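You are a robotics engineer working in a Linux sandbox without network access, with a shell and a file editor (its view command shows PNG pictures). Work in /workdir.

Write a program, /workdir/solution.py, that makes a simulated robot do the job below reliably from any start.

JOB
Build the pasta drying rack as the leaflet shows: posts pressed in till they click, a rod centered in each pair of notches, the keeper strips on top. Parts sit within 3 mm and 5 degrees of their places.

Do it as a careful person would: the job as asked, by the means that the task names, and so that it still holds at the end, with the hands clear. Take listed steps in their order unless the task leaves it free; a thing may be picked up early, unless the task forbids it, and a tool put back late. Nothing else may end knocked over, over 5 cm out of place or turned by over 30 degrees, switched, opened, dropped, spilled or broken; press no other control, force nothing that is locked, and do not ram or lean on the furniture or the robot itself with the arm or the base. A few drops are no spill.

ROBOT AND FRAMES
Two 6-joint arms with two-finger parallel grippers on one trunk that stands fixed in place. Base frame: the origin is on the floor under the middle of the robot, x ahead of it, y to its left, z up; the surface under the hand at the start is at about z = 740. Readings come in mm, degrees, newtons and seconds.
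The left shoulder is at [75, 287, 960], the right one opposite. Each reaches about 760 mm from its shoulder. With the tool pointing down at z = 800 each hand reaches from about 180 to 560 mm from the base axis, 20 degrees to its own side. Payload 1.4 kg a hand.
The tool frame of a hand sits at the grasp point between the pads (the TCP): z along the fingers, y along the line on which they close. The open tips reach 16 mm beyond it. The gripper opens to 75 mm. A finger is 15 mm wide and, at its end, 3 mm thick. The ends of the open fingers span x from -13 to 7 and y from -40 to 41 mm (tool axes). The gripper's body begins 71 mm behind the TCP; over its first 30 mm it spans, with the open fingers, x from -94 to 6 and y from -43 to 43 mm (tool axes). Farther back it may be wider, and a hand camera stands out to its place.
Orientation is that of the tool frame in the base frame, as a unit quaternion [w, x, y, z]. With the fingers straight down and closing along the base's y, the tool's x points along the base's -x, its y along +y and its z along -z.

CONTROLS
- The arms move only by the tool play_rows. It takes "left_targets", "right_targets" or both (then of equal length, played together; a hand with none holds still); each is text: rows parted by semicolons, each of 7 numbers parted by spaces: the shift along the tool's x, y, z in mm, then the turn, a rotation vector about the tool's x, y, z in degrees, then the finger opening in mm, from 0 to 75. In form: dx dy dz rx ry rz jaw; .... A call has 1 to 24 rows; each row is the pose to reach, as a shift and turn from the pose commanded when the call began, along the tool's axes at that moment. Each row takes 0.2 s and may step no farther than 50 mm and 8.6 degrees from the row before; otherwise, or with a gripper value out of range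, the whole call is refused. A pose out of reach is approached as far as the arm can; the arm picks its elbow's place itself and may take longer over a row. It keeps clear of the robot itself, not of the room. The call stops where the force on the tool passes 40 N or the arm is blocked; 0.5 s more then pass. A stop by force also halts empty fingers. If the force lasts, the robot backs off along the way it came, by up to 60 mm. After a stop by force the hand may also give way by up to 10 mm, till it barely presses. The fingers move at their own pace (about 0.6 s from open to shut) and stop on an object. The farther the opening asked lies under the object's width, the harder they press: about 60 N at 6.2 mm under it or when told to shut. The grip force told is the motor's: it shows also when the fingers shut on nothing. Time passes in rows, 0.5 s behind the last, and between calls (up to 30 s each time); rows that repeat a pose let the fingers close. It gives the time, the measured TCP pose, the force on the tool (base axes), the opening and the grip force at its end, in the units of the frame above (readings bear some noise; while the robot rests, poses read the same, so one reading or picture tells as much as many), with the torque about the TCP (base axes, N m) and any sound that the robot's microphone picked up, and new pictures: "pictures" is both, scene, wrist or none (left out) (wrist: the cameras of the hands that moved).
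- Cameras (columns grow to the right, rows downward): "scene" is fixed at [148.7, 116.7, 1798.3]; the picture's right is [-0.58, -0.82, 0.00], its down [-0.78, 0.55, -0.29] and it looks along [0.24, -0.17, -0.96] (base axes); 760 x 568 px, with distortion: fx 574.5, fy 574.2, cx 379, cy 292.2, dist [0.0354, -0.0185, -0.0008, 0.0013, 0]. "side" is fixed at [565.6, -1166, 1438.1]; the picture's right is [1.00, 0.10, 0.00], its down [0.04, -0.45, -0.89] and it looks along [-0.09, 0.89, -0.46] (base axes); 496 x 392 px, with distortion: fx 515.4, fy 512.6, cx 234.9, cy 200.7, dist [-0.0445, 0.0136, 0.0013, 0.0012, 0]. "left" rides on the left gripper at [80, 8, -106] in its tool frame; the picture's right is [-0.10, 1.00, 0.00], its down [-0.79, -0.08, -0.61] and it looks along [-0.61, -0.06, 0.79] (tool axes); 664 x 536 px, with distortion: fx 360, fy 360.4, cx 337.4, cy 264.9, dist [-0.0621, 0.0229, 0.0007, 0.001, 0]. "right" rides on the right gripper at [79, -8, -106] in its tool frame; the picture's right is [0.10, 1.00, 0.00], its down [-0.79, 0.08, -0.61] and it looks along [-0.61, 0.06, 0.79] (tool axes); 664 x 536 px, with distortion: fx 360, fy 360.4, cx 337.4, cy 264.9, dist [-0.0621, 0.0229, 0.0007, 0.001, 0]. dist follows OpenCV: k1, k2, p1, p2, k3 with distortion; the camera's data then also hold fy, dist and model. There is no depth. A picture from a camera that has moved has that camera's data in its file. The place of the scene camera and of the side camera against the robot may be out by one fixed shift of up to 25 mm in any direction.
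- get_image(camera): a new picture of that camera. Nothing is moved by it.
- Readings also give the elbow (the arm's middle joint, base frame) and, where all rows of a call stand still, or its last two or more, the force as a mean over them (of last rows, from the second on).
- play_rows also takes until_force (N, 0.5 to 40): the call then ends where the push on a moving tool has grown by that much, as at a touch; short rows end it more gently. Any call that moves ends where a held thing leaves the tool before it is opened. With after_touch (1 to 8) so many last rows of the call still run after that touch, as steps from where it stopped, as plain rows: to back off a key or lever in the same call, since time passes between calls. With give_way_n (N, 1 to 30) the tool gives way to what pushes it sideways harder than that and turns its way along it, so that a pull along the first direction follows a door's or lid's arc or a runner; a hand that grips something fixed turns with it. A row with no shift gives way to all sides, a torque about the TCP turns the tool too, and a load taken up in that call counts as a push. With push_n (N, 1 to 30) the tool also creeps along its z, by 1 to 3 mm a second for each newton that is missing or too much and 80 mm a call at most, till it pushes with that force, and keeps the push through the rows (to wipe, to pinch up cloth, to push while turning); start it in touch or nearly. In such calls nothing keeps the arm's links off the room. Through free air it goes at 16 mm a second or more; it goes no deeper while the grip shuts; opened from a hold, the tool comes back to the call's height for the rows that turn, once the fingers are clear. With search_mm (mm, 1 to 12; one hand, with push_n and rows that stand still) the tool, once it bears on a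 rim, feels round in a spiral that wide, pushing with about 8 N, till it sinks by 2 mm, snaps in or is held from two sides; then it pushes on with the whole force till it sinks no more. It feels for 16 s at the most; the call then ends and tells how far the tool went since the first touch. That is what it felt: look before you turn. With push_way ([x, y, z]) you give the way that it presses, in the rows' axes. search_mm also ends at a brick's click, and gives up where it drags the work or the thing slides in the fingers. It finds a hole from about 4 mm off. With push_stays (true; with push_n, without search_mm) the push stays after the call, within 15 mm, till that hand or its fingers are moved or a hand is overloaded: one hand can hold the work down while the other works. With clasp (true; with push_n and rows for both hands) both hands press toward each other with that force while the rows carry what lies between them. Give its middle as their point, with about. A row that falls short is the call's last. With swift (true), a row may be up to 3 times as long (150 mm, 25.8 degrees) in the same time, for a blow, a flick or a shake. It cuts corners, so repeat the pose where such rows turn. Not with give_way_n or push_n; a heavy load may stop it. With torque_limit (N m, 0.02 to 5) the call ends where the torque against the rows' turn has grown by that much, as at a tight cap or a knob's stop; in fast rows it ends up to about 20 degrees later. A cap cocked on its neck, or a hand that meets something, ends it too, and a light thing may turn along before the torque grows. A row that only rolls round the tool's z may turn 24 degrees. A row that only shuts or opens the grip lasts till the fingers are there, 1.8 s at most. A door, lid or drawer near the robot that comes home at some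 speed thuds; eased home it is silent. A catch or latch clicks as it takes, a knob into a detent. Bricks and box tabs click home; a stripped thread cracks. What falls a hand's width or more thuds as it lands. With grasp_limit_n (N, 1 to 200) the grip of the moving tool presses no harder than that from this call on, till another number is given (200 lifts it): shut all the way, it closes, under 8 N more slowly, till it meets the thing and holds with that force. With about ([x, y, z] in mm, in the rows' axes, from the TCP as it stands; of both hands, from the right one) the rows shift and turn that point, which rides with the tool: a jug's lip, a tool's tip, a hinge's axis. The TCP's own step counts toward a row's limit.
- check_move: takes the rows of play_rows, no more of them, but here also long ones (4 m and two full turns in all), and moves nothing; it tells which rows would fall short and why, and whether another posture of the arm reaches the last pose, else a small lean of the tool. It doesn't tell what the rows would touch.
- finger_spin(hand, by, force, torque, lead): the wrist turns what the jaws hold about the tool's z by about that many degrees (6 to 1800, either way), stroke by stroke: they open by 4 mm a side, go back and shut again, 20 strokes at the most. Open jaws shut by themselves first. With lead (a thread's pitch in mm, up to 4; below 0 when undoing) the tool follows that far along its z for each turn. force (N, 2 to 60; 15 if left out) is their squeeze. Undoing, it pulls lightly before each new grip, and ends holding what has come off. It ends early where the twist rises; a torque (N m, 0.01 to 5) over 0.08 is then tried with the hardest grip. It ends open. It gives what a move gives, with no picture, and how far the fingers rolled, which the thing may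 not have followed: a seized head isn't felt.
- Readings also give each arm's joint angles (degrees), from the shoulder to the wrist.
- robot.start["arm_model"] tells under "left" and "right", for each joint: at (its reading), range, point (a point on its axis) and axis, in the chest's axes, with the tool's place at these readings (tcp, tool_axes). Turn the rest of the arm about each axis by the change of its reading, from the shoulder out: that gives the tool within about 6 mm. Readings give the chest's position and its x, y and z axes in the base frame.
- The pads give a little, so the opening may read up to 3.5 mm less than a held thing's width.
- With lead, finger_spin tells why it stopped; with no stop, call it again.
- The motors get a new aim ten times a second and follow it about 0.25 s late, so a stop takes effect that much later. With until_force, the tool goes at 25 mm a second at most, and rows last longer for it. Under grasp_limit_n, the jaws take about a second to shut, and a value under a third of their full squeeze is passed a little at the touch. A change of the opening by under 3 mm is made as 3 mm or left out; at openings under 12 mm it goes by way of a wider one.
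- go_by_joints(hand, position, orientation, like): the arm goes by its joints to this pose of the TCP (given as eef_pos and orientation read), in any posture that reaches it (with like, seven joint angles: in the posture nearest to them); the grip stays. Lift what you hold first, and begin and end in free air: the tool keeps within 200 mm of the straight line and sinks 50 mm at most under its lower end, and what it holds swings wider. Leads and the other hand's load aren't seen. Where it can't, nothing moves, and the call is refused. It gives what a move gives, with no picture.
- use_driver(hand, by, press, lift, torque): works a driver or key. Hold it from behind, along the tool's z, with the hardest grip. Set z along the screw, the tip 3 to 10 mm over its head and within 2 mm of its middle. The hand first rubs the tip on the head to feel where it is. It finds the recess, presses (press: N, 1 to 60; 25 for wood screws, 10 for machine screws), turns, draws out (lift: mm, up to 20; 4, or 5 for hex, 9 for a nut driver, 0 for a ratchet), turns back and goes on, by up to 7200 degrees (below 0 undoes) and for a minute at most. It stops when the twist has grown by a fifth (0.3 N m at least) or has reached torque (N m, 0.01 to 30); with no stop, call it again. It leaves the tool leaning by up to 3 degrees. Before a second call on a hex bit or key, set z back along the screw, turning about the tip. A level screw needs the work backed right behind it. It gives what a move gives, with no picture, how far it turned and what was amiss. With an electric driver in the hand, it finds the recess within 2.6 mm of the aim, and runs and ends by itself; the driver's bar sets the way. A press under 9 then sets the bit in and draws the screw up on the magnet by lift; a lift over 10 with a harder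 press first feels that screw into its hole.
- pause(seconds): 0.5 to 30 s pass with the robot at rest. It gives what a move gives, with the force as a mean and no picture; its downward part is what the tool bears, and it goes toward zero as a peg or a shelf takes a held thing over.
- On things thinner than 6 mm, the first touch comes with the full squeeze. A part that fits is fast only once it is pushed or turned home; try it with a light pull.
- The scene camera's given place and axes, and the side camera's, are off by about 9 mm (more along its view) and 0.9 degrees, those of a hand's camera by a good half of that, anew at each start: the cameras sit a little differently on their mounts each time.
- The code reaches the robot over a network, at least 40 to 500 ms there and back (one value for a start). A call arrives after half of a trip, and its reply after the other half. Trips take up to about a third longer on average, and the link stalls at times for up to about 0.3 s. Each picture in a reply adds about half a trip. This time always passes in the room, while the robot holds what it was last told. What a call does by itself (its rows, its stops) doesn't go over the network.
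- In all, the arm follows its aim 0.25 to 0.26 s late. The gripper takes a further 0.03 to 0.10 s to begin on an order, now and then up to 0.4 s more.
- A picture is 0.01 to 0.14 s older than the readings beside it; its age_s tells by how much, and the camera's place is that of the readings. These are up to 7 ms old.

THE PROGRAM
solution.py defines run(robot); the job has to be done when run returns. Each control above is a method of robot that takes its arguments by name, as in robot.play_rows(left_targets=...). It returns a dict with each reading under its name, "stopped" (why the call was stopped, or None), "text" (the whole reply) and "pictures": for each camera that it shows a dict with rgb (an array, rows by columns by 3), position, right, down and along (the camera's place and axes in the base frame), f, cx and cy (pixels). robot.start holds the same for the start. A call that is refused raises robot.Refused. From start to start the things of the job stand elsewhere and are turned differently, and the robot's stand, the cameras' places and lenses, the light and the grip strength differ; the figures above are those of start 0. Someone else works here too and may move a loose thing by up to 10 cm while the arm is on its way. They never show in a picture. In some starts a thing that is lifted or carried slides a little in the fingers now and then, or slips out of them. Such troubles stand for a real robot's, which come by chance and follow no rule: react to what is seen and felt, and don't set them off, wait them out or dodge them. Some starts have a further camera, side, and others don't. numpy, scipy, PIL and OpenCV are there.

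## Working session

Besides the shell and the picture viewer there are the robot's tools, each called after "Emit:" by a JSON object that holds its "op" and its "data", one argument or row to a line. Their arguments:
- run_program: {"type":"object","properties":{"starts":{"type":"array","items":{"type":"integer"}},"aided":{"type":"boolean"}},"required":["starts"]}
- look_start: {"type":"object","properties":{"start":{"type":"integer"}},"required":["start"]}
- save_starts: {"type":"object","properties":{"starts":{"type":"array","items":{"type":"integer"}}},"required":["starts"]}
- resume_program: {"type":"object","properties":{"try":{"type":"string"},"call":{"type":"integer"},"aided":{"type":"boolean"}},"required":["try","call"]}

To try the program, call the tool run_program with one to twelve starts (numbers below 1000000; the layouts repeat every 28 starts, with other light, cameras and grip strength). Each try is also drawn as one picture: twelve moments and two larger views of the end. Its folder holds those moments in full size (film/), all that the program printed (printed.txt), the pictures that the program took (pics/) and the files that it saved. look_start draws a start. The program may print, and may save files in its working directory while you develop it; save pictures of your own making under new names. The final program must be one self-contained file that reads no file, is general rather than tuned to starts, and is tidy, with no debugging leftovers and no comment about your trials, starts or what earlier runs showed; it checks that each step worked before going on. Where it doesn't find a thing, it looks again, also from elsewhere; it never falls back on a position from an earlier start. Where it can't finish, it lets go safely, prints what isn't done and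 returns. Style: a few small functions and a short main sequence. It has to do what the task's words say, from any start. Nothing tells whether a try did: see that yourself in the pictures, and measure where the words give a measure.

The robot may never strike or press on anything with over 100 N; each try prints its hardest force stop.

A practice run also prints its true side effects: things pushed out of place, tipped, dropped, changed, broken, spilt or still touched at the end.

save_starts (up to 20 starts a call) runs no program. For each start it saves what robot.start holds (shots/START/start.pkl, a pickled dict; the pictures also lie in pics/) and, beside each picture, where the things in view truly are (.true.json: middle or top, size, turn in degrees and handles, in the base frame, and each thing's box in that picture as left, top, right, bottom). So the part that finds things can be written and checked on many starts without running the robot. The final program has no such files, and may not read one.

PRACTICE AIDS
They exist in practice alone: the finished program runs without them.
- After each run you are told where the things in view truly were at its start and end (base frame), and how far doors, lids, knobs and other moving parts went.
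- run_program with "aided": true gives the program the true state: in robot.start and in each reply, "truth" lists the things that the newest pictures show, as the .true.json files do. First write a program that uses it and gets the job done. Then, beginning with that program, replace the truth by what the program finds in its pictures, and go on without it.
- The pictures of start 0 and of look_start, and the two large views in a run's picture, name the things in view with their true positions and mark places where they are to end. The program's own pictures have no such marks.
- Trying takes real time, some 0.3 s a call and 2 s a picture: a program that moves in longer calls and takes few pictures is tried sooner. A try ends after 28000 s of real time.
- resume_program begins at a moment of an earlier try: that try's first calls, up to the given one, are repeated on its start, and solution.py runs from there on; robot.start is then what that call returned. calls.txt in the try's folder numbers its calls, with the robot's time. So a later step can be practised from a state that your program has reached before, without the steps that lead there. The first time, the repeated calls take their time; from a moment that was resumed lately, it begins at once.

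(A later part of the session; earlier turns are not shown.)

```bash
cd /workdir; cat src/f_motion.py src/g_grasps.py
```

```text
# ---------------------------------------------------------------- the robot in its surroundings

STIFFNESS = np.array([80, 80, 80, 10, 10, 10]) * 1000 * np.pi / 180     # N mm per degree
WEIGHT = {'post': .5, 'rail': .8, 'rod': .15, 'strip': .55}
EMPTY = 5                                                               # jaws shut further than this hold nothing
STRIDE = np.array([1.6, 1.6, 1.4, 1, .8, .6])                           # how much a joint's turn counts in a way's length
BODY = [(np.eye(4), (-200, -425, 797), (153, 425, 840), False), (np.eye(4), (-80, -40, 840), (20, 40, 1800), False),
        *[(pose((60, y, 0), (0, -90, 0)), (840, -48, -48), (990, 48, 48), True) for y in (-300, 300)]]


def gaps(points, solids):
    """Distance of each point from the nearest solid."""
    gap = np.full(points.shape[:-1], np.inf)
    for T, low, high, round_ in solids:
        d = np.abs((points - T[:3, 3]) @ T[:3, :3] - np.add(low, high) / 2)
        if round_:
            d[..., 1], d[..., 2] = np.hypot(d[..., 1], d[..., 2]), 0
        gap = np.minimum(gap, (np.maximum(d - np.subtract(high, low) / 2, 0) ** 2).sum(-1))
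    return np.sqrt(gap)


class World:
    """The robot, what is known of the things around it, and the plain moves."""

    def __init__(self, robot):
        self.robot, self.estimate, self.clicks = robot, Estimate(), 0
        self.arms = {name: Arm(self.estimate, name, robot.start) for name in ('left', 'right')}
        self.cameras = {name: arm.camera for name, arm in self.arms.items()}
        self.cameras['scene'] = Frame(self.estimate, camera_pose(robot.start['pictures']['scene']), [15, 15, 15, .7, .7, .7])
        shapes = [base_shape(), holder_shape(), *[post_shape()] * 4, *[rail_shape(), strip_shape()] * 2, *[rod_shape()] * 9]
        self.parts = [Part(self.estimate, shape) for shape in shapes]
        self.base, self.holder = self.parts[:2]
        self.table = None       # its front right and back left corners
        self.fixtures = {'table': (np.eye(4), (-500, -1500, 0), (1500, 1500, TABLE))}

    def other(self, arm):
        return self.arms['right' if arm.name == 'left' else 'left']

    def of_kind(self, kind):
        return [part for part in self.parts if part.kind == kind]


    def known(self):
        return [part for part in self.parts if part.known]

    def view(self, name):
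        return View(self, name, self.robot.get_image(camera=name)['pictures'][name])

    def solids(self, skip=()):
        """Pose, low and high corner and roundness of all that may be hit."""
        solids = [(*box, False) for name, box in self.fixtures.items() if name not in skip]
        for part in self.parts:
            if part.known and part not in skip:
                own = part.shape.solids
                own = own if part.kind == 'post' else [np.r_[own[:, :3].min(0), own[:, 3:].max(0)]]
                solids += [(part.pose(), solid[:3], solid[3:6], solid[6]) for solid in own]
        return solids

    def clearance(self, arm, postures, solids=None, opening=None, cargo=True, partner=None, spare=0):
        """How far the arm, and what it holds, stays from everything in these postures.

        partner gives balls to keep clear of in place of the other arm as it stands.
        """
        postures = np.atleast_2d(postures)
        middles, radii = arm.bulk(postures, opening, cargo)
        as_read, sizes = arm.balls(postures - arm.errors[:6], opening, arm.root)
        clear = np.minimum(gaps(middles, self.solids([arm.held]) if solids is None else solids) - spare, gaps(middles, BODY))
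        clear = np.minimum((clear - radii).min(1), (gaps(as_read, BODY) - sizes).min(1) - 12)
        others = self.other(arm).all_balls() if partner is None else partner
        for k, balls in enumerate(middles):
            own = cdist(balls[FIRST_OF_HAND + 2:], balls[:FIRST_OF_WRIST]) - radii[FIRST_OF_HAND + 2:, None] - radii[:FIRST_OF_WRIST]
            other = cdist(balls, others[:, :3]) - radii[:, None] - others[:, 3]
            clear[k] = min(clear[k], own.min() - 10, other.min(initial=np.inf) - 25)
        return clear

    def route(self, arm, goal, spare, tries):
        """Postures by which the arm gets to the goal without touching anything, or None."""
        ends, solids = np.array([arm.joints, goal]), self.solids([arm.held])
        at_ends = self.clearance(arm, ends, solids, spare=spare) - 2

        def free(a, b):
            way = np.linspace(a, b, int(norm((b - a) * STRIDE) / 3) + 2)
            need = np.minimum(18, (at_ends + (.6 + spare / 25) * cdist(way * STRIDE, ends * STRIDE)).min(1))
            return all((self.clearance(arm, way[k::4], solids, spare=spare) >= need[k::4]).all() for k in range(min(4, len(way))))

        def nearest(tree, posture):
            return min(tree, key=lambda way: norm((way[-1] - posture) * STRIDE))

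        def shortened(way):
            last = next(k for k in range(len(way) - 1, 0, -1) if k == 1 or free(way[0], way[k]))
            return [way[0]] + (way[last:] if last == len(way) - 1 else shortened(way[last:]))

        if free(*ends):
            return list(ends)
        trees = [[end] for end in ends[:, None].tolist()]
        for k in range(tries):
            lure = ends[0] + RANDOM.uniform() * (goal - ends[0]) + RANDOM.normal(0, RANDOM.uniform(10, 60), 6)
            lure = ends[k % 2] - [0, 40, 0, -10, 0, 0] if k < 4 else lure       # first try going over the top
            way = nearest(trees[k % 2], lure)
            step = way[-1] + unit((lure - way[-1]) * STRIDE) / STRIDE * RANDOM.uniform(8, 35)
            step = np.clip(step, JOINT_LOW + 4, JOINT_HIGH - 4)
            if free(np.array(way[-1]), step):
                trees[k % 2].append(way + [step])
                back = nearest(trees[1 - k % 2], step)
                if free(step, np.array(back[-1])):
                    way = list(np.array(way + [step] + back[::-1]))
                    return shortened(way[::-1] if k % 2 else way)

    def paced(self, arm, a, b):
        """Postures from a to b, a row each. The wrist trails, so the less room there is, the slower."""
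        shares = np.linspace(0, 1, int(norm((b - a) * STRIDE) / 3) + 2)
        way = a + np.outer(shares, b - a)
        middles, radii = arm.bulk(way[1:])
        speed = np.clip((gaps(middles, self.solids([arm.held])) - radii).min(1) / 80, .25, .9)
        rows = np.r_[0, np.cumsum(row_counts(link_poses(way)[6]) / speed + 1e-6)]
        return a + np.outer(np.interp(eased(rows[-1]), rows / rows[-1], shares), b - a)

    def take(self, reply):
        self.clicks += reply['text'].count('snap')
        for arm in self.arms.values():
            arm.read(reply)

    def anchor(self, arm):
        """Tell the arm to be where it is, so that the pose it is commanded to is known."""
        T = arm.root @ link_poses(arm.q)[6]
        reply = self.robot.go_by_joints(hand=arm.name, position=T[:3, 3].tolist(),
                                        orientation=np.roll(Rotation.from_matrix(T[:3, :3]).as_quat(), 1).tolist())
        arm.command = T
        self.take(reply)

    def send(self, commands, **options):
        """Play commanded poses, the same number for each arm."""
        while len(next(iter(commands.values()))):
            rows = {arm.name + '_targets': ';'.join(' '.join(f'{v:.3f}' for v in (*offset(arm.command, T), arm.opening))
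                                                    for T in poses[:24]) for arm, poses in commands.items()}
            reply = self.robot.play_rows(**rows, **options)
            for arm, poses in commands.items():
                arm.command = poses[:24][-1]
            self.take(reply)
            if reply['stopped'] or 'out of reach' in reply['text']:
                for arm in commands:
                    self.anchor(arm)
                raise Trouble(f'a move ended early: {reply["stopped"] or "out of reach"}')
            if any(arm.held and arm.width < EMPTY for arm in commands):
                raise Trouble('a part has slipped out')
            commands = {arm: poses[24:] for arm, poses in commands.items()}

    def follow(self, ways, forces=0, **options):
        """Lead arms through true postures, a row each, bearing down with these forces.

        The commands lead by what friction and load take.
        """
        commands = {}
        for arm, postures in ways.items():
            last, poses = arm.joints, [arm.command]
            for joints, force in zip(postures, np.broadcast_to(forces, len(postures))):
                moves = np.abs(joints - last) > .06
                arm.way, last = np.where(moves, np.sign(joints - last), arm.way), np.where(moves, joints, last)
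                q = arm.reading(joints, arm.way) + arm.way * arm.friction + arm.bias + arm.yielding(joints, force)
                if arm.held:
                    q -= arm.yielding(joints, WEIGHT[arm.held.kind], arm.held.local[:3, 3])
                poses.append(arm.root @ link_poses(np.clip(q, JOINT_LOW, JOINT_HIGH))[6])
            commands[arm] = poses
        steps = np.max([row_counts(poses) for poses in commands.values()], 0)
        self.send({arm: [T for A, B, step in zip(poses, poses[1:], steps) for T in between(A, B, int(step) + 1)]
                   for arm, poses in commands.items()}, **options)

    def travel(self, arm, goal, may_ask=True):
        """Go to a posture through free air; the other arm may be asked to make way."""
        if not leeway(goal) > 0:
            raise Trouble(f'out of the {arm.name} arm\'s reach')
        self.unhook(arm)
        way = self.route(arm, goal, 22, 150) or self.route(arm, goal, 0, 1200)
        if way is None and may_ask:
            self.travel(self.other(arm), self.other(arm).rest, False)
            way = self.route(arm, goal, 0, 2400)
        if way is None:
            raise Trouble(f'no free way for the {arm.name} arm')
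        arm.bias = np.zeros(6)
        self.follow({arm: np.vstack([self.paced(arm, a, b) for a, b in zip(way, way[1:])] + [goal])})

    def unhook(self, arm):
        """Lift what the arm holds till it is clear of whatever it rests in."""
        for _ in range(4 if arm.held else 0):
            balls = arm.held.shape.balls()
            if (gaps(apply(arm.held.pose(), balls[:, :3]), self.solids([arm.held])) - balls[:, 3]).min() < 12:
                self.glide(arm, shifted(0, 0, 18) @ arm.pose())


    def glide(self, arm, goal, speed=60):
        """Go straight toward a pose of the tool, as far as the arm reaches."""
        A, d = arm.pose(), offset(arm.pose(), goal)
        shares = eased(5 * max(norm(d[:3]), 4 * norm(d[3:])) / speed)
        postures = np.r_[[arm.joints], arm.posture(np.array([A @ pose(d[:3] * f, d[3:] * f) for f in shares]))]
        postures = postures[np.minimum.accumulate(leeway(postures)) > min(0, leeway(arm.joints)) - 2]
        self.follow({arm: np.r_[postures[1:], postures[-1:]]})

    def aim(self, arm, goal):
        """Glide through free air, and learn from what is missed."""
        before = arm.joints
        self.glide(arm, goal)
        miss = np.clip(np.nan_to_num(arm.posture(goal) - arm.joints), -.8, .8)
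        arm.friction += .05 * miss * arm.way * (np.abs(arm.joints - before) > .5)
        arm.bias += .4 * miss

    def jaws(self, arm, opening, **options):
        arm.opening = opening
        self.send({arm: [arm.command]}, **options)


def row_counts(poses):
    """How many rows each step from pose to pose takes at the least."""
    return np.array([np.max(norm(offset(A, B).reshape(2, 3), axis=1) / [49, 8.4]) for A, B in zip(poses, poses[1:])])


def eased(rows):
    """Shares of a way that takes so many rows at full speed, begun and ended gently."""
    steps = np.r_[.4, np.ones(int(rows)), .5, .2] if rows > 1 else np.r_[.7, .3]
    return np.cumsum(steps) / steps.sum()


# ---------------------------------------------------------------- choosing grasps

WIDTH = {'post': 22, 'rail': 22, 'rod': 12, 'strip': 22}
PLAY = {'post': 18, 'rail': 14, 'rod': 11, 'strip': 14}     # how much wider than a part the jaws open
STATIONS = {'post': (175, 155), 'rail': range(-80, 81, 32), 'rod': range(-36, 37, 12), 'strip': range(-75, 76, 25)}
BACK_OFF = {'post': 75, 'rail': 45, 'rod': 45, 'strip': 45}  # the hand comes and goes this far along its fingers
LIFT = 45
NO_BALLS = np.zeros((0, 4))


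def spins(kind):
    """Turns about a part's long axis that the jaws can make up for."""
    return np.array([turned(angle, 0, 0) for angle in (range(0, 360, 10) if kind in ('post', 'rod') else range(-21, 22, 7))])


def alike(kind, poses):
    """All the poses in which a part fills these places."""
    turns = spins(kind) if kind in ('post', 'rod') else np.eye(4)[None]
    turns = turns if kind == 'post' else np.r_[turns, turned(0, 0, 180) @ turns]
    return (np.reshape(poses, (-1, 1, 4, 4)) @ turns).reshape(-1, 4, 4)


def holds(part, stations):
    """Poses of the tool in a part's axes, and what speaks against each."""
    T, body = part.pose(), part.shape.balls()
    standing, tools, costs = T[2, 0] > .7, [], []
    for station, tilt, flip in itertools.product(stations, range(-85, 51, 5), (0, 180)):
        if standing:
            depth, cost = 0, abs(stations[0] - station) / 40 + ((90 + tilt) / 35) ** 2
        else:
            sin, cos = np.abs(np.sin(np.radians(tilt))), np.cos(np.radians(tilt))
            in_cradle = part.kind == 'rod' and T[2, 3] > TABLE + 12 and abs(T[2, 3] - TABLE - DECK - 6) > 4
            depth = 7 if in_cradle else 16 + (8 * sin + 2.8 - part.shape.solids[:, 5].max()) / cos
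            cost = ((station - np.mean(stations)) / 45) ** 2 + (tilt / 35) ** 2
        tool = pose(station * X, (0, 180 - tilt, 0)) @ pose(-depth * Z, flip * Z)
        room = cdist(apply(tool, HAND_BALLS[:, :3]), body[:, :3]) - HAND_BALLS[:, 3:] - body[:, 3]
        if room.min() > 3 and depth < 20:
            tools.append(tool)
            costs.append(cost)
    return np.array(tools), np.array(costs)


def stages(arm, tools, back, rise):
    """Postures at these poses of the tool, backed off from them by half and in full, and raised."""
    return arm.posture(np.array([tools, tools @ shifted(0, 0, -back / 2), tools @ shifted(0, 0, -back), shifted(0, 0, rise) @ tools]))


def strain(postures):
    """Grows toward the joints' limits, and is infinite at them."""
    room = np.nan_to_num(np.minimum(postures - JOINT_LOW, JOINT_HIGH - postures), nan=0)
    return np.where(room.min(-1) > 6, 10 * np.exp(-np.maximum(room, 0) / 9).sum(-1), np.inf)


def leaning(kind, poses):
    """What speaks against a grasp that comes at a lying part from the side."""
    return (8 if kind in ('post', 'rod') else 100) * np.maximum(0, 1 - poses[:, 2, 2] - np.abs(poses[:, 2, 0]))


Plan = namedtuple('Plan', 'cost arm part hold spin goal postures')


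def plan_move(world, arm, part, goals, hover, tools, tool_costs, turns):
    """The best way for this arm to bring the part to one of the goals, or None."""
    back = BACK_OFF[part.kind]
    postures = [stages(arm, part.pose() @ turns @ tools[:, None], back, LIFT), stages(arm, goals @ tools[:, None], back, hover)]
    costs = [strain(postures[0]).max(0) + leaning(part.kind, part.pose() @ turns), strain(postures[1]).max(0) + leaning(part.kind, goals)]
    if arm.held is part:
        postures[0][:], costs[0][:] = arm.joints, 0
    checked, solids = set(), world.solids([part])
    for _ in range(1500):
        total = tool_costs + costs[0].min(1) + costs[1].min(1)
        h = total.argmin()
        if np.isinf(total[h]):
            break
        choice = [(end, h, costs[end][h].argmin()) for end in (0, 1)]
        for end, _, k in [c for c in choice[arm.held is part:] if c not in checked]:
            checked.add((end, h, k))
            room = world.clearance(arm, postures[end][:, h, k], solids, WIDTH[part.kind] + PLAY[part.kind], False, NO_BALLS)
            if (room < [1.5, 3, 6, 6]).any():
                costs[end][h, k] = np.inf
                break
        else:
            return Plan(total[h], arm, part, tools[h], turns[choice[0][2]], goals[choice[1][2]],
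                        np.concatenate([postures[end][:, h, k] for end, _, k in choice]))


def plan_grip(world, arm, post, stations, goal, pressing=False):
    """The best way for this arm to take hold of a post that stands in the base, and go with it to the goal."""
    tools, costs = holds(post, stations)
    tools, costs = (spins('post')[:, None] @ tools).reshape(-1, 4, 4), np.tile(costs, len(spins('post')))
    if pressing:
        costs = costs + np.nan_to_num(400 / utmost(arm.posture(post.pose() @ tools)))
    return plan_move(world, arm, post, goal[None], 0, tools, costs, np.eye(4)[None])


def utmost(postures):
    """The hardest push downward before a joint trails its command so far that the arm counts as blocked."""
    return 8.6 / np.abs(Arm.yielding(postures, 1)).max(-1)


def best_plan(world, parts, goals, hover):
    """The best way to bring one of the parts to one of the goals, or None."""
    plans = []
    for part, arm in itertools.product(parts, world.arms.values()):
        if arm.held is part:
            plans.append(plan_move(world, arm, part, goals, hover, inv(part.local)[None], np.zeros(1), np.eye(4)[None]))
        elif world.other(arm).held is not part:
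            plans.append(plan_move(world, arm, part, goals, hover, *holds(part, STATIONS[part.kind]), spins(part.kind)))
    return min(filter(None, plans), key=lambda plan: plan.cost, default=None)
```

```bash
cd /workdir; cat src/h_looking.py src/h_skills.py
```

```text
# ---------------------------------------------------------------- looking

NUDGE = np.array([1, 1, 0, 0, 0, .3])       # how a thing that stands on the table may shift


def viewpoints(arm, target, distances):
    """Random postures in which the hand's camera has the target in the middle above the fingers."""
    n = 4000
    heading, down, roll = RANDOM.uniform((-180, 15, -180), (180, 90, 180), (n, 3)).T
    tools = np.tile(np.eye(4), (n, 1, 1))
    sight = Rotation.from_euler('ZYZ', np.c_[heading, 90 + down, roll], degrees=True)
    tools[:, :3, :3] = (sight * Rotation.from_euler('y', 16, degrees=True)).as_matrix()
    eyes = target - sight.apply(Z) * RANDOM.uniform(*distances, (n, 1))
    tools[:, :3, 3] = eyes - tools[:, :3, :3] @ arm.camera.local[:3, 3]
    postures = arm.posture(tools)
    return postures[leeway(postures) > 10]


def watch(world, arm, points, others=(), distances=(180, 450), anew=0):
    """Bring the arm to where its camera sees the points, well clear of these postures of the other arm.

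    With anew, the posture differs by at least that much from the present one.
    """
    other, solids, parts = world.other(arm), world.solids(), [part for part in world.parts if part.known]
    busy = other.all_balls(others) if len(others) else other.all_balls()
    postures = np.r_[[arm.joints], viewpoints(arm, points.mean(0), distances)]
    cameras = arm.shoulder.local @ link_poses(postures)[6] @ arm.camera.local
    local = apply(inv(cameras), points)
    right, down = np.moveaxis(local[..., :2] / np.maximum(local[..., 2:], 1), -1, 0)
    framed = (np.abs(right) < .82) & (down > -.68) & (down < np.maximum(-.17, np.abs(right) - .55))
    way = norm((postures - arm.joints) * STRIDE, axis=1)
    costs = norm(local, axis=2).mean(1) / 100 + way / 150 + .7 * (way > 0) + strain(postures) / 3 + 20 * (way < anew)
    best, least = None, np.inf
    for k in np.argsort(costs + 12 * (1 - framed.mean(1)))[:300]:
        if costs[k] + 12 * (1 - framed[k].mean()) < least and world.clearance(arm, postures[k], solids, 75, partner=busy)[0] > 30:
            seen = framed[k] & in_sight(points, cameras[k, :3, 3], busy, parts)
            if costs[k] + 12 * (1 - seen.mean()) < least:
                best, least = k, costs[k] + 12 * (1 - seen.mean())
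    print('  watch', arm.name, best, round(least, 1))  # DEV
    if best != 0:
        goal = arm.rest if best is None else postures[best]
        if world.clearance(arm, goal)[0] < 10:
            world.travel(other, other.rest)
        arm.opening = 75
        world.travel(arm, goal)


def confirm(world, part, cameras, doubt, about=np.zeros(3)):
    """Whether pictures show the part and the rack where they are thought to be, if need be after allowing for more doubt."""
    views, parts = [world.view(name) for name in cameras], world.known()
    rack = [other is not part and world.base in (other, other.parent) for other in parts]
    for times in (1, 2, 0):
        counts = [tally * [1, enough] for tally, enough in (view.fit(parts) for view in views)]
        tally = np.sum(counts, 0)
        shown, stands = [seen >= .6 * due - 10 for due, seen in (tally[parts.index(part)], tally[rack].sum(0))]
        print('  confirm', part.kind, cameras, np.round(counts)[:, parts.index(part)].astype(int).tolist(), tally[rack].sum(0).round())  # DEV
        if shown and stands:
            break
        part.blur(np.multiply(doubt, times * (not shown)), about)
        world.base.blur(5 * NUDGE * times * (not stands))
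    if not stands:
        world.base.lose()
    return shown


def rest(world):
    for arm in sorted(world.arms.values(), key=lambda arm: -arm.pose()[2, 3]):
        if np.abs(arm.joints - arm.rest).max() > 5:
            world.travel(arm, arm.rest)


def scan(world, camera):
    """Correct the estimate by a picture, and look in it for all that is missing."""
    view = world.view(camera)
    if world.known():
        view.fit(world.known())
    for kind in ('base', 'holder', 'post', 'rail', 'strip', 'rod'):
        all(part.known or find(view, part) for part in world.of_kind(kind))
    return view


def search(world, near):
    """Look for all that is missing, from above and then from close by, beginning near this place."""
    rest(world)
    scan(world, 'scene')
    spots = itertools.product(*[np.linspace(low + 70, high - 150, n) for low, high, n in zip(*world.table, (3, 6))])
    for spot in sorted(spots, key=lambda spot: norm(spot - near[:2]))[:12]:
        if world.known() == world.parts:
            break
        arm = world.arms['left' if spot[1] > 0 else 'right']
        arm = world.other(arm) if arm.held else arm
        watch(world, arm, np.r_[spot, TABLE + 30] + 130 * np.array([Y, -Y, X / 3, -X / 3]), distances=(300, 450), anew=20)
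        scan(world, arm.name)


def review(world):
    """Look from above whether the loose things still lie where they did, and find those that do not."""
    rest(world)
    parts = world.known()
    for part, (due, seen) in zip(parts, world.view('scene').fit(parts)[0]):
        if seen < .55 * due - 10 and part.seat is None and part.parent not in world.arms.values():
            print('  gone', part.kind, round(due), round(seen))  # DEV
            part.lose()
    missing = [part for part in world.parts if not part.known]
    if missing:
        search(world, missing[0].pose()[:3, 3])


def survey(world):
    """Move the arms aside, find everything, and learn the arms' errors from views of it."""
    world.fixtures['unseen'] = np.eye(4), (170, -1500, 0), (1500, 1500, TABLE + 265)
    for arm in world.arms.values():
        world.anchor(arm)
        world.follow({arm: [arm.joints - [0, 22, 0, 0, 0, 0]]})
    rest(world)
    overview = scan(world, 'scene')
    find_fixtures(overview)
    if all(part.known for part in [world.base, *world.of_kind('post')]):
        del world.fixtures['unseen']
    middle = world.base.pose()[:3, 3] if world.base.known else np.r_[world.table.mean(0), TABLE]
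    for arm in world.arms.values():
        for x, y in ((-60, 60), (-60, 130), (-150, 0), (0, 280), (-60, 200)):
            watch(world, arm, middle[None] + (x, y * arm.side, 35), distances=(230, 380), anew=70)
            scan(world, arm.name)
        world.travel(arm, arm.rest)
    find_fixtures(overview)
    if world.known() != world.parts:
        search(world, middle - 300 * X)
    world.fixtures.pop('unseen', None)
    rods, T = cradle(world)
    for x in (-75, 75) if rods else ():
        world.fixtures['batten', x] = T, (x - 12, -165, -CRADLE), (x + 12, 165, -4)


# ---------------------------------------------------------------- picking and placing

# For each kind of part, in its own axes: how far above its seat it begins to go in, the points that do, the points to
# watch meanwhile, and how it may lie in its seat.
Fit = namedtuple('Fit', 'entry ends sights looseness')
FITS = {'post': Fit(TENON, [(-TENON, 0, 0)], [(2, 0, 0), (30, 0, 0), (90, 0, 0)], (1.5, .2, .2, 0, 1, 1)),
        'rail': Fit(PIN, [(-SPAN, 0, 0), (SPAN, 0, 0)], [(-SPAN, 0, 40), (SPAN, 0, 40), (0, 0, 40)], (.5, .5, .5, .5, .1, .1)),
        'rod': Fit(12, [(-GAUGE, 0, 0), (GAUGE, 0, 0)], [(-110, 0, 8), (110, 0, 8)], (2, .4, .4, 0, .2, .2)),
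        'strip': Fit(PIN - 22, [(-SPAN, 0, 0), (SPAN, 0, 0)], [(-SPAN, 0, 22), (SPAN, 0, 22), (0, 0, 22)], (.5, .5, .5, .5, .1, .1))}
HOVER = 25                                  # a part is brought to this far above its entry
SLIDE = np.array([6, .3, 4, .3, 3, .3])     # how a part may move between the pads


def tool_for(arm, goal):
    """The pose of the tool that brings what it holds to the goal."""
    return goal @ inv(arm.held.local)


def misfit(part, T):
    """How far the part's ends are from where they would be in this pose: to the side, and in height."""
    ends = FITS[part.kind].ends
    miss = min((apply(part.pose(), ends) - apply(T, ends[::way]) for way in (1, -1)), key=norm)
    return norm(miss[:, :2], axis=1).max(), miss[:, 2].max()


def sits(world, part, seat):
    T = world.base.pose() @ seat
    aside, height = misfit(part, T)
    upright = part.kind == 'rod' or part.pose()[2, :3] @ T[2, :3] > .997
    print('  sits', part.kind, round(aside, 2), round(height, 2), upright)  # DEV
    return part.known and upright and aside < 2.2 and abs(height) < (5 if part.kind == 'post' and not part.clicked else 2.2)


def grasp(world, plan):
    arm, part = plan.arm, plan.part

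    def tool(back):
        return part.pose() @ plan.spin @ plan.hold @ shifted(0, 0, -back)

    arm.opening = WIDTH[part.kind] + PLAY[part.kind]
    world.travel(arm, arm.posture(tool(BACK_OFF[part.kind])))
    if not confirm(world, part, (arm.name, 'scene'), [5, 5, 5, 2, 2, 2]):
        part.lose()
        raise Trouble(f'a {part.kind} is not where it was')
    for back in (28, 18, 0):
        world.aim(arm, tool(back))
    if norm(offset(tool(0), arm.pose())[:3]) > 2:
        world.aim(arm, tool(0))
    print('  grasp miss', offset(tool(0), arm.pose()))  # DEV
    if norm(offset(tool(0), arm.pose())[1:3]) < 5:
        world.jaws(arm, 0)
    print('  shut', offset(tool(0), arm.pose()), arm.width)  # DEV
    if not -4.5 < arm.width - WIDTH[part.kind] < 2:
        let_go(world, arm, part)
        part.blur([3, 3, 3, 2, 2, 2])
        raise Trouble(f'missed a {part.kind}')


def pick(world, plan):
    arm, part = plan.arm, plan.part
    grasp(world, plan)
    meant = arm.pose() @ inv(plan.hold)
    miss = offset(meant, part.pose() @ plan.spin)
    part.put(meant @ pose(miss[:3] * [1, 0, 1], miss[3:] * Y), [1, .3, .7, 0, 0, 0], arm)
    part.blur([0, 0, 0, .3, .5, .3], inv(part.local)[:3, 3])
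    arm.held, part.seat = part, None
    world.glide(arm, shifted(0, 0, LIFT) @ arm.pose(), 70)
    inspect(world, arm, .2, (arm.name, 'scene'))


def let_go(world, arm, part):
    arm.held, arm.bias = None, np.zeros(6)
    world.jaws(arm, WIDTH[part.kind] + PLAY[part.kind])
    world.glide(arm, arm.pose() @ shifted(0, 0, -BACK_OFF[part.kind]), 70)


def inspect(world, arm, share, cameras=None):
    """See how the part lies in the hand, allowing for that share of a slide."""
    part = arm.held
    grip = inv(part.local)[:3, 3]
    if part.kind == 'post' and arm.width < 15 and grip[0] < BARREL:     # it has slid till the fingers hold its pin
        part.local, share = part.local @ shifted(grip[0] - BARREL - PIN / 2, 0, 0), 2
        grip = inv(part.local)[:3, 3]
    part.blur(np.maximum(share * SLIDE, [2, 0, 0, 0, 0, 0]), grip)
    shown = confirm(world, part, cameras or (world.other(arm).name, arm.name, 'scene'), SLIDE, grip)
    print('  in hand', inv(part.local)[:3, 3], inv(part.local)[:3, 2], arm.width)  # DEV
    if not world.base.known:
        raise Trouble('the base has moved')
    return shown


def insert(world, arm, goal):
    """Lower the part into its seat; the goal is given in the base's axes."""
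    part, entry = arm.held, FITS[arm.held.kind].entry

    def place(height=0):
        return shifted(*aside, height) @ world.base.pose() @ goal

    def lower(height, speed):
        world.glide(arm, tool_for(arm, place(height)), speed)
        print('  down', height, np.round(misfit(part, place()), 2), arm.force)  # DEV
        return misfit(part, place())[1] < max(height, 0) + 5.5

    aside = np.zeros(2)
    world.travel(arm, arm.posture(tool_for(arm, place(entry + HOVER))))
    for attempt in range(10):
        world.base.blur(NUDGE * (3 if attempt else .5))
        inspect(world, arm, .5 if attempt else .15)
        aside = RANDOM.normal(0, .2 * attempt, 2) * (part.kind != 'rod')
        for height in (15, 9, 4, 9, 4, 9, 4):
            world.aim(arm, tool_for(arm, place(entry + height)))
            off = misfit(part, place())[0]
            if height == 4 and off < 1.3 or height == 9 and off > 6:
                break
        print('  over', np.round(misfit(part, place()), 2), offset(place(), part.pose())[3:])  # DEV
        if off < 3 and lower(entry - 9, 25) and lower(-1.5, 35) and inspect(world, arm, .1):
            if max(misfit(part, world.base.pose() @ goal)) < (5 if part.kind == 'post' else 4):
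                return
        world.glide(arm, shifted(0, 0, entry + 18 - (part.pose() - place())[2, 3]) @ arm.pose())
    raise Trouble(f'a {part.kind} does not go in')


def install(world, plan, seat):
    """Carry the part to its seat, with the other hand looking on, and see that it sits."""
    arm, part, eye = plan.arm, plan.part, world.other(plan.arm)
    goal = inv(world.base.pose()) @ plan.goal
    watch(world, eye, apply(world.base.pose() @ seat, FITS[part.kind].sights), plan.postures)
    if not arm.held:
        pick(world, plan)
    insert(world, arm, goal)
    along = offset(world.base.pose() @ goal, part.pose())[0] * (part.kind in ('post', 'rod'))
    part.put(world.base.pose() @ goal @ shifted(along, 0, 0), FITS[part.kind].looseness, world.base)
    let_go(world, arm, part)
    if not confirm(world, part, (eye.name, arm.name, 'scene'), [5, 5, 5, 0, 3, 3]):
        part.lose()
    if not sits(world, part, seat):
        raise Trouble(f'a {part.kind} does not sit right')
    part.seat = seat


def press(world, post):
    """Take the post from above and press it in, harder and harder, till it clicks."""
    if post.clicked:
        return
    plans = [plan_grip(world, arm, post, (178, 170), post.pose(), True) for arm in world.arms.values()]
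    if not any(plans):
        raise Trouble('no way to press a post')
    plan = min(filter(None, plans), key=lambda plan: plan.cost)
    arm, eye = plan.arm, world.other(plan.arm)
    watch(world, eye, apply(post.pose(), FITS['post'].sights), plan.postures)
    grasp(world, plan)
    clicks, posture = world.clicks, arm.joints
    print('press', arm.name, round(plan.cost, 1), utmost(posture), plan.hold[:3, 2])  # DEV
    try:
        for force in np.linspace(0, min(38, 1.2 * utmost(posture)), 7)[1:]:
            world.follow({arm: [posture] * 3}, [force - 3, force, force])
            print('  press', force, arm.force, world.clicks, (arm.pose() - arm.shoulder.local @ link_poses(posture)[6])[:3, 3])  # DEV
            if world.clicks > clicks:
                break
        world.follow({arm: [posture] * 3}, [force / 2, 0, 0])
    finally:
        post.clicked = world.clicks > sum(other.clicked for other in world.of_kind('post'))
        post.put(post.pose() @ shifted(offset(post.local, post.seat)[0] * post.clicked, 0, 0), (.5, .2, .2, 0, .5, .5), world.base)
        world.base.blur(NUDGE)
        let_go(world, arm, post)
    confirm(world, post, (eye.name, arm.name, 'scene'), [3, 1, 1, 0, 1, 1])
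    print('  pressed', offset(world.base.pose() @ post.seat, post.pose()))  # DEV
    if not post.clicked:
        raise Trouble('a post does not click')


def lay_down(world, plan):
    arm, part = plan.arm, plan.part
    if world.clearance(arm, plan.postures, [], cargo=False).min() < 25:
        world.travel(world.other(arm), world.other(arm).rest)
    if not arm.held:
        pick(world, plan)
    world.travel(arm, arm.posture(tool_for(arm, shifted(0, 0, 30) @ plan.goal)))
    inspect(world, arm, .2, (arm.name, 'scene'))
    world.aim(arm, tool_for(arm, shifted(0, 0, 12) @ plan.goal))
    world.glide(arm, tool_for(arm, shifted(0, 0, -2) @ plan.goal), 30)
    miss = offset(plan.goal, part.pose())
    part.put(plan.goal @ pose(miss[:3] * [1, 1, 0], miss[3:] * Z), [1.5, 1.5, .5, .3, .2, .5])
    let_go(world, arm, part)
    if not confirm(world, part, (arm.name, 'scene'), [5, 5, 2, 1, 1, 3]):
        part.lose()
```

```bash
cd /workdir; cat src/i_building.py src/z_main.py; cd dev; cat mk.sh wrap.py dry.py why.py lib.py ed.py
```

```text
# ---------------------------------------------------------------- making room and building

def loose(world, *kinds):
    return [part for part in world.parts if part.kind in kinds and part.known and part.seat is None]


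def empty_seats(world, kind):
    return [seat for seat in SEATS[kind] if not any(part.seat is seat for part in world.parts)]


def resting_places(world, part, reserved=()):
    """Poses where a part may lie for a while: on the free table, or for a rail across the rods."""
    balls, solids = part.shape.balls(), world.solids([part, 'table']) + BODY + list(reserved)
    n = 3000
    places = np.tile(np.eye(4), (n, 1, 1))
    places[:, :3, :3] = Rotation.from_euler('z', RANDOM.uniform(0, 180, (n, 1)), degrees=True).as_matrix()
    places[:, :2, 3] = RANDOM.uniform(world.table[0], (600, world.table[1, 1]), (n, 2))
    places[:, 2, 3] = TABLE + part.shape.solids[:, 5].max()
    middles = apply(places, balls[:, :3])
    on_table = ((middles[..., :2] > world.table[0] + 25) & (middles[..., :2] < world.table[1] - 25)).all((1, 2))
    places = list(places[on_table][gaps(middles[on_table], solids).min(1) > 38][:25])
    rods, T = cradle(world)
    if part.kind == 'rail' and len(rods) == 9:
        across = [T @ pose((x, 0, 17), 90 * Z) for x in (-70, -35, 0, 35, 70)]
        others = world.solids([part, 'table', *rods, ('batten', -75), ('batten', 75)])
        places = [T for T in across if gaps(apply(T, balls[:, :3]), others).min() > 35] + places[:5]
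    return places


def set_aside(world, part, onward, reserved=()):
    """Move a part to a place from which it can be taken on to one of the onward poses."""
    if part.kind == 'post':
        places = {k: world.base.pose() @ seat for k, seat in enumerate(empty_seats(world, 'post'))}
    else:
        places = dict(enumerate(resting_places(world, part, reserved)))
    hover = TENON + HOVER if part.kind == 'post' else 30
    while places:
        plan = best_plan(world, [part], alike(part.kind, list(places.values())), hover)
        if plan is None:
            break
        k = min(places, key=lambda k: norm(places[k][:3, 3] - plan.goal[:3, 3]))
        double = copy.copy(part)
        double.local, double.parent, part.known = places.pop(k), None, False
        fits = not len(onward) or best_plan(world, [double], onward, FITS[part.kind].entry + HOVER)
        part.known = True
        if fits:
            print('aside', part.kind, plan.arm.name, round(plan.cost, 1), plan.goal[:3, 3], round(fits.cost, 1) if len(onward) else '')  # DEV
            install(world, plan, empty_seats(world, 'post')[k]) if part.kind == 'post' else lay_down(world, plan)
            part.seat = None
            return True
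    return False


def fill(world, kind, seat):
    """Put a part into this seat; where no one grasp can do that, by way of a stop in between."""
    T = world.base.pose() @ seat
    goals, parts = alike(kind, T), loose(world, kind)
    first = [part for part in parts if any(arm.held is part for arm in world.arms.values())]
    first = first or [part for part in parts if part.parent is world.base or norm(part.pose()[:3, 3] - T[:3, 3]) < 60]
    parts = first[:1] or sorted(parts, key=lambda part: part.pose()[0, 3])[:4]
    plan = best_plan(world, parts, goals, FITS[kind].entry + HOVER)
    if plan is None and any(set_aside(world, part, goals) for part in parts):
        plan = best_plan(world, loose(world, kind), goals, FITS[kind].entry + HOVER)
    if plan is None:
        raise Trouble(f'no way to bring a {kind} to its place')
    print('fill', kind, seat[:2, 3], plan.arm.name, round(plan.cost, 1), plan.hold[:3, 3], plan.hold[:3, 2], 't', world.robot.clock)  # DEV
    install(world, plan, seat)


def berth(world):
    """The place for the base that the hands reach well and that it can slide to, and the bars in the way."""
    now, bars_ = world.base.pose(), loose(world, 'rail', 'strip')
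    corners = np.array([(180, 85, 15), (-180, 85, 15), (-180, -85, 15), (180, -85, 15)])
    outline = np.concatenate([np.linspace(a, b, 20) for a, b in zip(corners, np.roll(corners, 1, 0))])
    goals = np.array([now] + [shifted(x - now[0, 3], y, 0) @ now @ turned(0, 0, turn) for x, y, turn in
                              itertools.product(range(350, int(now[0, 3]), 15), range(-60, 61, 10), range(-15, 16, 5))])
    swept = np.array([apply(between(now, goal, 8), outline) for goal in goals])
    fixed = world.solids([world.base, *world.of_kind('post'), *bars_, 'table', 'leaflet']) + BODY
    room = {bar: gaps(swept, [solid for solid in world.solids() if np.allclose(solid[0], bar.pose())]).min(2) for bar in bars_}
    costs = (np.maximum(0, apply(goals, [(0, -GAUGE, 0)])[:, 0, 0] - 425) / 5 + np.abs(goals[:, 0, 0]) * 8
             + np.abs(goals[:, 1, 3] - now[1, 3]) / 40 + 2 * (np.arange(len(goals)) > 0)
             + np.maximum(0, world.table[0, 0] + 10 - swept[:, -1, :, 0].min(1)) + 40 * np.exp(-gaps(swept, fixed).min((1, 2)) / 4))
    for bar, gap in room.items():
        if bar.kind == 'strip':
            costs += 8 * (gap.min(1) < 8) + 4 * np.exp(-gap[:, -1] / 25)
    k = costs.argmin()
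    print('berth', now[:2, 3], goals[k, :2, 3], turn_of(now)[2], turn_of(goals[k])[2], costs[k], costs[0], world.table.ravel())  # DEV
    return (goals[k], [bar for bar in bars_ if room[bar][k].min() < (8 if bar.kind == 'strip' else 50)]) if k else (None, [])


def pull(world, goal):
    """Slide the base to the goal, with a hand low on each of its two posts."""
    posts = sorted((post for post in world.of_kind('post') if post.seat is not None), key=lambda post: -post.pose()[1, 3])
    plans = [plan_grip(world, arm, post, (50, 70, 90, 110), goal @ post.local) for arm, post in zip(world.arms.values(), posts)]
    if not all(plans):
        raise Trouble('no way to take hold of the base')
    print('pull', [(round(p.cost, 1), p.hold[:3, 3].round(), p.hold[:3, 2].round(2)) for p in plans])  # DEV
    rest(world)
    gripping, before = [], world.base.pose()
    try:
        for plan in plans:
            grasp(world, plan)
            gripping.append(plan)
        grips = {arm: inv(before) @ arm.pose() for arm in world.arms.values()}
        steps = int(norm(offset(before, goal)[:3]) / 20) + 2
        for way in np.r_[between(before, goal, 3 * steps), [goal] * 3].reshape(-1, 3, 4, 4):
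            world.follow({arm: arm.posture(way @ grip) for arm, grip in grips.items()}, 2)
            for arm, grip in grips.items():
                arm.bias += .6 * (arm.posture(way[-1] @ grip) - arm.joints)
            world.base.put(way[-1], 8 * NUDGE + [0, 0, .2, .1, .1, 0])
            print('  pulling', [(arm.pose() - way[-1] @ grip)[:3, 3] for arm, grip in grips.items()])  # DEV
    finally:
        for plan in gripping:
            plan.arm.bias = np.zeros(6)
        world.follow({arm: [arm.joints] * 2 for arm in world.arms.values()})
        for plan in gripping:
            let_go(world, plan.arm, plan.part)
    for part, cameras in ((world.base, ('scene', 'left', 'right')), *zip(posts, (['left'], ['right']))):
        if not confirm(world, part, cameras, 10 * NUDGE if part is world.base else [3, 0, 0, 0, 1, 1]):
            part.lose()
    print('pulled', offset(goal, world.base.pose()))  # DEV


def bring_base_near(world):
    """The top of the rack is within reach only if the base stands near."""
    review(world)
    goal, in_the_way = berth(world)
    if goal is not None:
        reserved = [(T, (-180, -85, 0), (180, 85, 30), False) for T in between(world.base.pose(), goal, 3)]
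        for bar in sorted(in_the_way, key=lambda bar: bar.kind):
            if not set_aside(world, bar, alike(bar.kind, goal @ SEATS[bar.kind]), reserved):
                raise Trouble(f'no place to set a {bar.kind} aside')
        pull(world, goal)


def recover(world):
    """After a step that failed: find out what the hands hold and where everything is."""
    for arm in world.arms.values():
        if arm.held and arm.width < EMPTY:
            arm.held.lose()
            arm.held = None
    if world.known() != world.parts:
        review(world)
    for part in world.parts:
        if part.seat is not None and not sits(world, part, part.seat):
            part.seat = None


def persist(world, step, *arguments, tries=6):
    """Try a step till it works; tells whether it did."""
    for attempt in range(tries):
        try:
            if attempt or world.known() != world.parts:
                recover(world)
            step(world, *arguments)
            return True
        except (Trouble, world.robot.Refused) as trouble:
            print(f'{step.__name__}: {trouble}')
    return False


def audit(world, kind):
    """Look from both hands whether the parts of this kind still sit in their places."""
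    seated = [part for part in world.of_kind(kind) if part.seat is not None]
    for part in seated:
        part.blur(FITS[kind].looseness)
    for arm in world.arms.values():
        watch(world, arm, apply(world.base.pose(), [(x * arm.side, y, RAIL_LEVEL) for x in (0, SPAN) for y in (-110, 110)]))
        parts = world.known()
        for part, (due, seen) in zip(parts, world.view(arm.name).fit(parts)[0]):
            if part in seated and seen < .5 * due - 10:
                print('  audit', part.kind, round(due), round(seen))  # DEV
                part.lose()
    recover(world)


def complete(world, kind):
    """Fill all seats of a kind and see that they are; tells whether that worked."""
    for _ in range(3):
        filled = [persist(world, fill, kind, seat) for seat in empty_seats(world, kind)]
        if not all(filled) or not all(persist(world, press, post) for post in world.of_kind('post')):
            return False
        persist(world, audit, kind)
        if not empty_seats(world, kind):
            return True
    return False


def withdraw(world):
    """Put down whatever the hands hold, and move them clear."""
    for arm in world.arms.values():
        if arm.held and not set_aside(world, arm.held, []):
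            balls = arm.held.shape.balls()
            world.glide(arm, shifted(0, 0, TABLE - (apply(arm.held.pose(), balls[:, :3])[:, 2] - balls[:, 3]).min()) @ arm.pose(), 40)
            arm.held.put(arm.held.pose(), 5)
            let_go(world, arm, arm.held)
    rest(world)


def build(world):
    """The leaflet's steps in their order, as far as they work."""
    for seat in SEATS['post'][:2]:
        if not persist(world, fill, 'post', seat):
            return
    for post in world.of_kind('post'):
        if post.seat is not None:
            persist(world, press, post, tries=1)
    persist(world, bring_base_near)
    all(complete(world, kind) for kind in SEATS)


def run(robot):
    world = World(robot)
    try:
        survey(world)
        build(world)
    except (Trouble, robot.Refused) as trouble:
        print(trouble)
    persist(world, withdraw)
    undone = [f'{len(empty_seats(world, kind))} {kind}s to place' for kind in SEATS if empty_seats(world, kind)]
    undone += ['posts to press in'] * (not all(post.clicked for post in world.of_kind('post')))
    print('Not done: ' + ', '.join(undone) if undone else 'The rack is built.')
#!/bin/bash
# mk.sh exp.py : experiment build;  mk.sh : dev build of the full program;  mk.sh dry : only /tmp/dry_sol.py
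cd /workdir/dev
cat ../src/[a-z]_*.py wrap.py > /tmp/dry_sol.py
if [ "$1" = dry ]; then exit; elif [ -n "$1" ]; then cat ../src/[a-y]_*.py aid.py $1 wrap.py > ../solution.py; else cp /tmp/dry_sol.py ../solution.py; fi
python -m py_compile ../solution.py && wc -l ../solution.py


# ---- DEV wrapper
import pickle, time, traceback
np.set_printoptions(precision=2, suppress=True, linewidth=200)
LOG = []


class Spy:
    def __init__(self, robot):
        self.r, self.start, self.Refused, self.clock = robot, robot.start, robot.Refused, 0
        LOG.append(('start', {}, robot.start))

    def __getattr__(self, name):
        def call(**kw):
            try:
                r = getattr(self.r, name)(**kw)
            except self.Refused as e:
                LOG.append((name, kw, str(e)))
                raise
            k = dict(r)
            k['pictures'] = {n: dict(p, rgb=cv2.imencode('.png', p['rgb'])[1]) for n, p in r.get('pictures', {}).items()}
            LOG.append((name, kw, k))
            self.clock = r.get('clock', self.clock)
            return r
        return call


real_run = run


def run(robot):
    global print
    import builtins
    t, spy, out, lines = time.time(), Spy(robot), open('dev.txt', 'w'), []

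    def print(*a):
        lines.append(' '.join(map(str, a)))
        out.write(f'[{len(LOG) - 1} {spy.clock:.0f}] ' + lines[-1] + '\n')
    try:
        real_run(spy)
    except Exception:
        print(traceback.format_exc()[-700:])
    finally:
        out.close()
        pickle.dump(LOG, open('log.pkl', 'wb'))
        builtins.print(lines[-1], '| troubles', sum(':' in l for l in lines[:-1]), 'real', round(time.time() - t), 'cpu', round(time.process_time()))
"""dry run of the whole plan on a kinematic robot with true poses; pictures only for the fixtures"""
from fake import *
import replay,sys,time,os,subprocess
def dry(n,verbose):
    m=replay.module('/tmp/dry_sol.py');f=Fake(n);T=f.start['truth'];log=[]
    def pr(*a,**k):
        s=' '.join(map(str,a));log.append(s)
        if verbose and not s.startswith('  ') or verbose>1: print(s,flush=True)
    import why;why.patch(m)
    m.print=pr;m.confirm=lambda *a,**k:True;m.review=m.rest;m.audit=lambda *a:None
    y=m.Arm.yielding;m.Arm.yielding=staticmethod(lambda j,f,p=(0,0,0):y(j,f,p)*(np.isscalar(f) and type(f) is int))
    init=m.Arm.__init__
    def i2(s,*a): init(s,*a);s.friction=np.full(6,1e-3)
    m.Arm.__init__=i2
    def scan(w,c):
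        v=m.View(w,'scene',f.start['pictures']['scene'])
        if not w.base.known:
            todo={k:w.of_kind(k) for k in('base','rail','strip','rod')};P=[]
            for t in T:
                k=t['name'].split()[-1];c=t['centre']
                if k=='post': P.append(np.array(c))
                if k in todo:
                    p=todo[k].pop();p.known=True;p.put(pose((c[0],c[1],dict(base=740,rail=751,strip=746,rod=758)[k]),(0,0,t['yaw'])),0)
            P.sort(key=lambda c:c[0]);d=P[1]-P[0];c=P[0]+1.5*d
            w.holder.put(pose((c[0],c[1],740),(0,0,np.degrees(np.arctan2(d[1],d[0])))),0);w.holder.known=True
            for p,x in zip(w.of_kind('post'),(-105,-35,35,105)): p.put(w.holder.pose()@shifted(x,0,24)@UP,0,w.holder);p.known=True
            # line the scene camera up with the truth
            v.fit([p for p in w.parts if p.known],.2)
        return v
    def grasp(w,plan,g=m.grasp): f.grip=m.WIDTH[plan.part.kind]-1;g(w,plan)
    m.grasp=grasp
    def fol(w,ways,forces=0,g=m.World.follow):
        g(w,ways,forces)
        if np.ndim(forces) and forces[-1]>9: w.clicks+=1
    m.World.follow=fol
    m.scan=scan;t0=time.time();res='ok'
    m.real_run(m.Spy(f));res=log[-1]
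    costs=[l.split(']')[1].split()[:2] for l in log if l.startswith('fill ')]
    print(n,res,'cpu %.0f sim %.0f'%(time.time()-t0,f.clock),' '.join(a[0]+c for a,c in costs),'|',sum(l.startswith('aside') for l in log),'aside',[l for l in log if ':' in l][:3],flush=True)
if __name__=='__main__':
    v=sum(a=='-v' for a in sys.argv)
    for n in [int(a) for a in sys.argv[1:] if a!='-v']: dry(n,v)
import numpy as np
from scipy.spatial.distance import cdist
def why(m,w,arm,q):
    out={}
    for n,b in w.fixtures.items(): out[n]=[(*b,False)]
    for k,p in enumerate(w.parts):
        if p.known and p is not arm.held: out[p.kind+str(k)]=[s for s in w.solids() if np.allclose(s[0],p.pose())]
    mid,r=arm.balls(q,max(arm.width,arm.opening));mid=mid[0]
    if arm.held:
        b=arm.held.shape.balls();T=arm.shoulder.local@m.link_poses(q)[6]@np.linalg.inv(arm.pose())@arm.held.pose()
        mid,r=np.r_[mid,m.apply(T,b[:,:3])],np.r_[r,b[:,3]]
    res={}
    for n,s in out.items(): g=m.gaps(mid,s)-r;res[n]=(g.min(),g.argmin())
    g=m.gaps(mid,m.BODY)-r;res['body']=(g.min()-12,g.argmin())
    o=w.other(arm).all_balls();g=(cdist(mid,o[:,:3])-r[:,None]-o[:,3]).min(1);res['other']=(g.min()-25,g.argmin())
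    g=(cdist(mid[m.FIRST_OF_HAND+2:],mid[:m.FIRST_OF_WRIST])-r[m.FIRST_OF_HAND+2:,None]-r[:m.FIRST_OF_WRIST]).min(1);res['own']=(g.min()-10,g.argmin())
    return ' '.join(f'{n}:{v:.0f}({i})' for n,(v,i) in sorted(res.items(),key=lambda t:t[1][0])[:3])
def patch(m):
    route=m.World.route
    def r2(w,arm,goal,*a,**k):
        way=route(w,arm,goal,*a,**k)
        if way is None and not a[0]:
            import traceback
            print('   NOROUTE',arm.name,[f.name for f in traceback.extract_stack()[-5:-1]],arm.joints.round(),why(m,w,arm,arm.joints),'->',np.round(goal),why(m,w,arm,goal),flush=True)
        return way
    m.World.route=r2
import glob,pickle,os
import numpy as np
np.set_printoptions(precision=2,suppress=True,linewidth=200)
for f in sorted(glob.glob('/workdir/src/[a-y]_*.py')): exec(compile(open(f).read(),f,'exec'))
def load(run): return pickle.load(open(glob.glob(f'/workdir/runs/{run}*/log.pkl')[0],'rb'))
def save(im,name='m'): cv2.imwrite(f'/workdir/pics/{name}.png',im[...,::-1])
def shot(s): return pickle.load(open(f'/workdir/shots/{s}/start.pkl','rb'))
def grid(ims,cols):
    h=max(i.shape[0] for i in ims);w=max(i.shape[1] for i in ims)
    L=[np.pad(i,((0,h-i.shape[0]),(0,w-i.shape[1]),(0,0))) for i in ims]
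    while len(L)%cols: L.append(L[0]*0)
    return np.vstack([np.hstack(L[i:i+cols]) for i in range(0,len(L),cols)])
def gamma(im,g=.6): return (255*(im/255.)**g).astype(np.uint8)
def pics(run):
    L=load(run);out=[]
    for i,(n,kw,r) in enumerate(L):
        if isinstance(r,dict):
            for c,p in r.get('pictures',{}).items():
                if p['rgb'].ndim<3: p['rgb']=cv2.imdecode(p['rgb'],1)
                out.append((i,c,p))
    return out
import re
def sub(f,a,b):
    f='/workdir/'+f;s=open(f).read();assert s.count(a)==1,(f,a,s.count(a));open(f,'w').write(s.replace(a,b))
def redef(f,name,new):
    """replace the def (or class) `name` in file f"""
    f='/workdir/'+f;L=open(f).read().split('\n')
    k=[i for i,l in enumerate(L) if re.match(r'\s*(def|class) %s[(:]'%name,l)];assert len(k)==1,(f,name,k);i=k[0]
    ind=len(L[i])-len(L[i].lstrip());j=i+1
    while j<len(L) and (not L[j].strip() or len(L[j])-len(L[j].lstrip())>ind): j+=1
    while not L[j-1].strip(): j-=1
    L[i:j]=new.strip('\n').split('\n') if new.strip() else [];open(f,'w').write('\n'.join(L))
```

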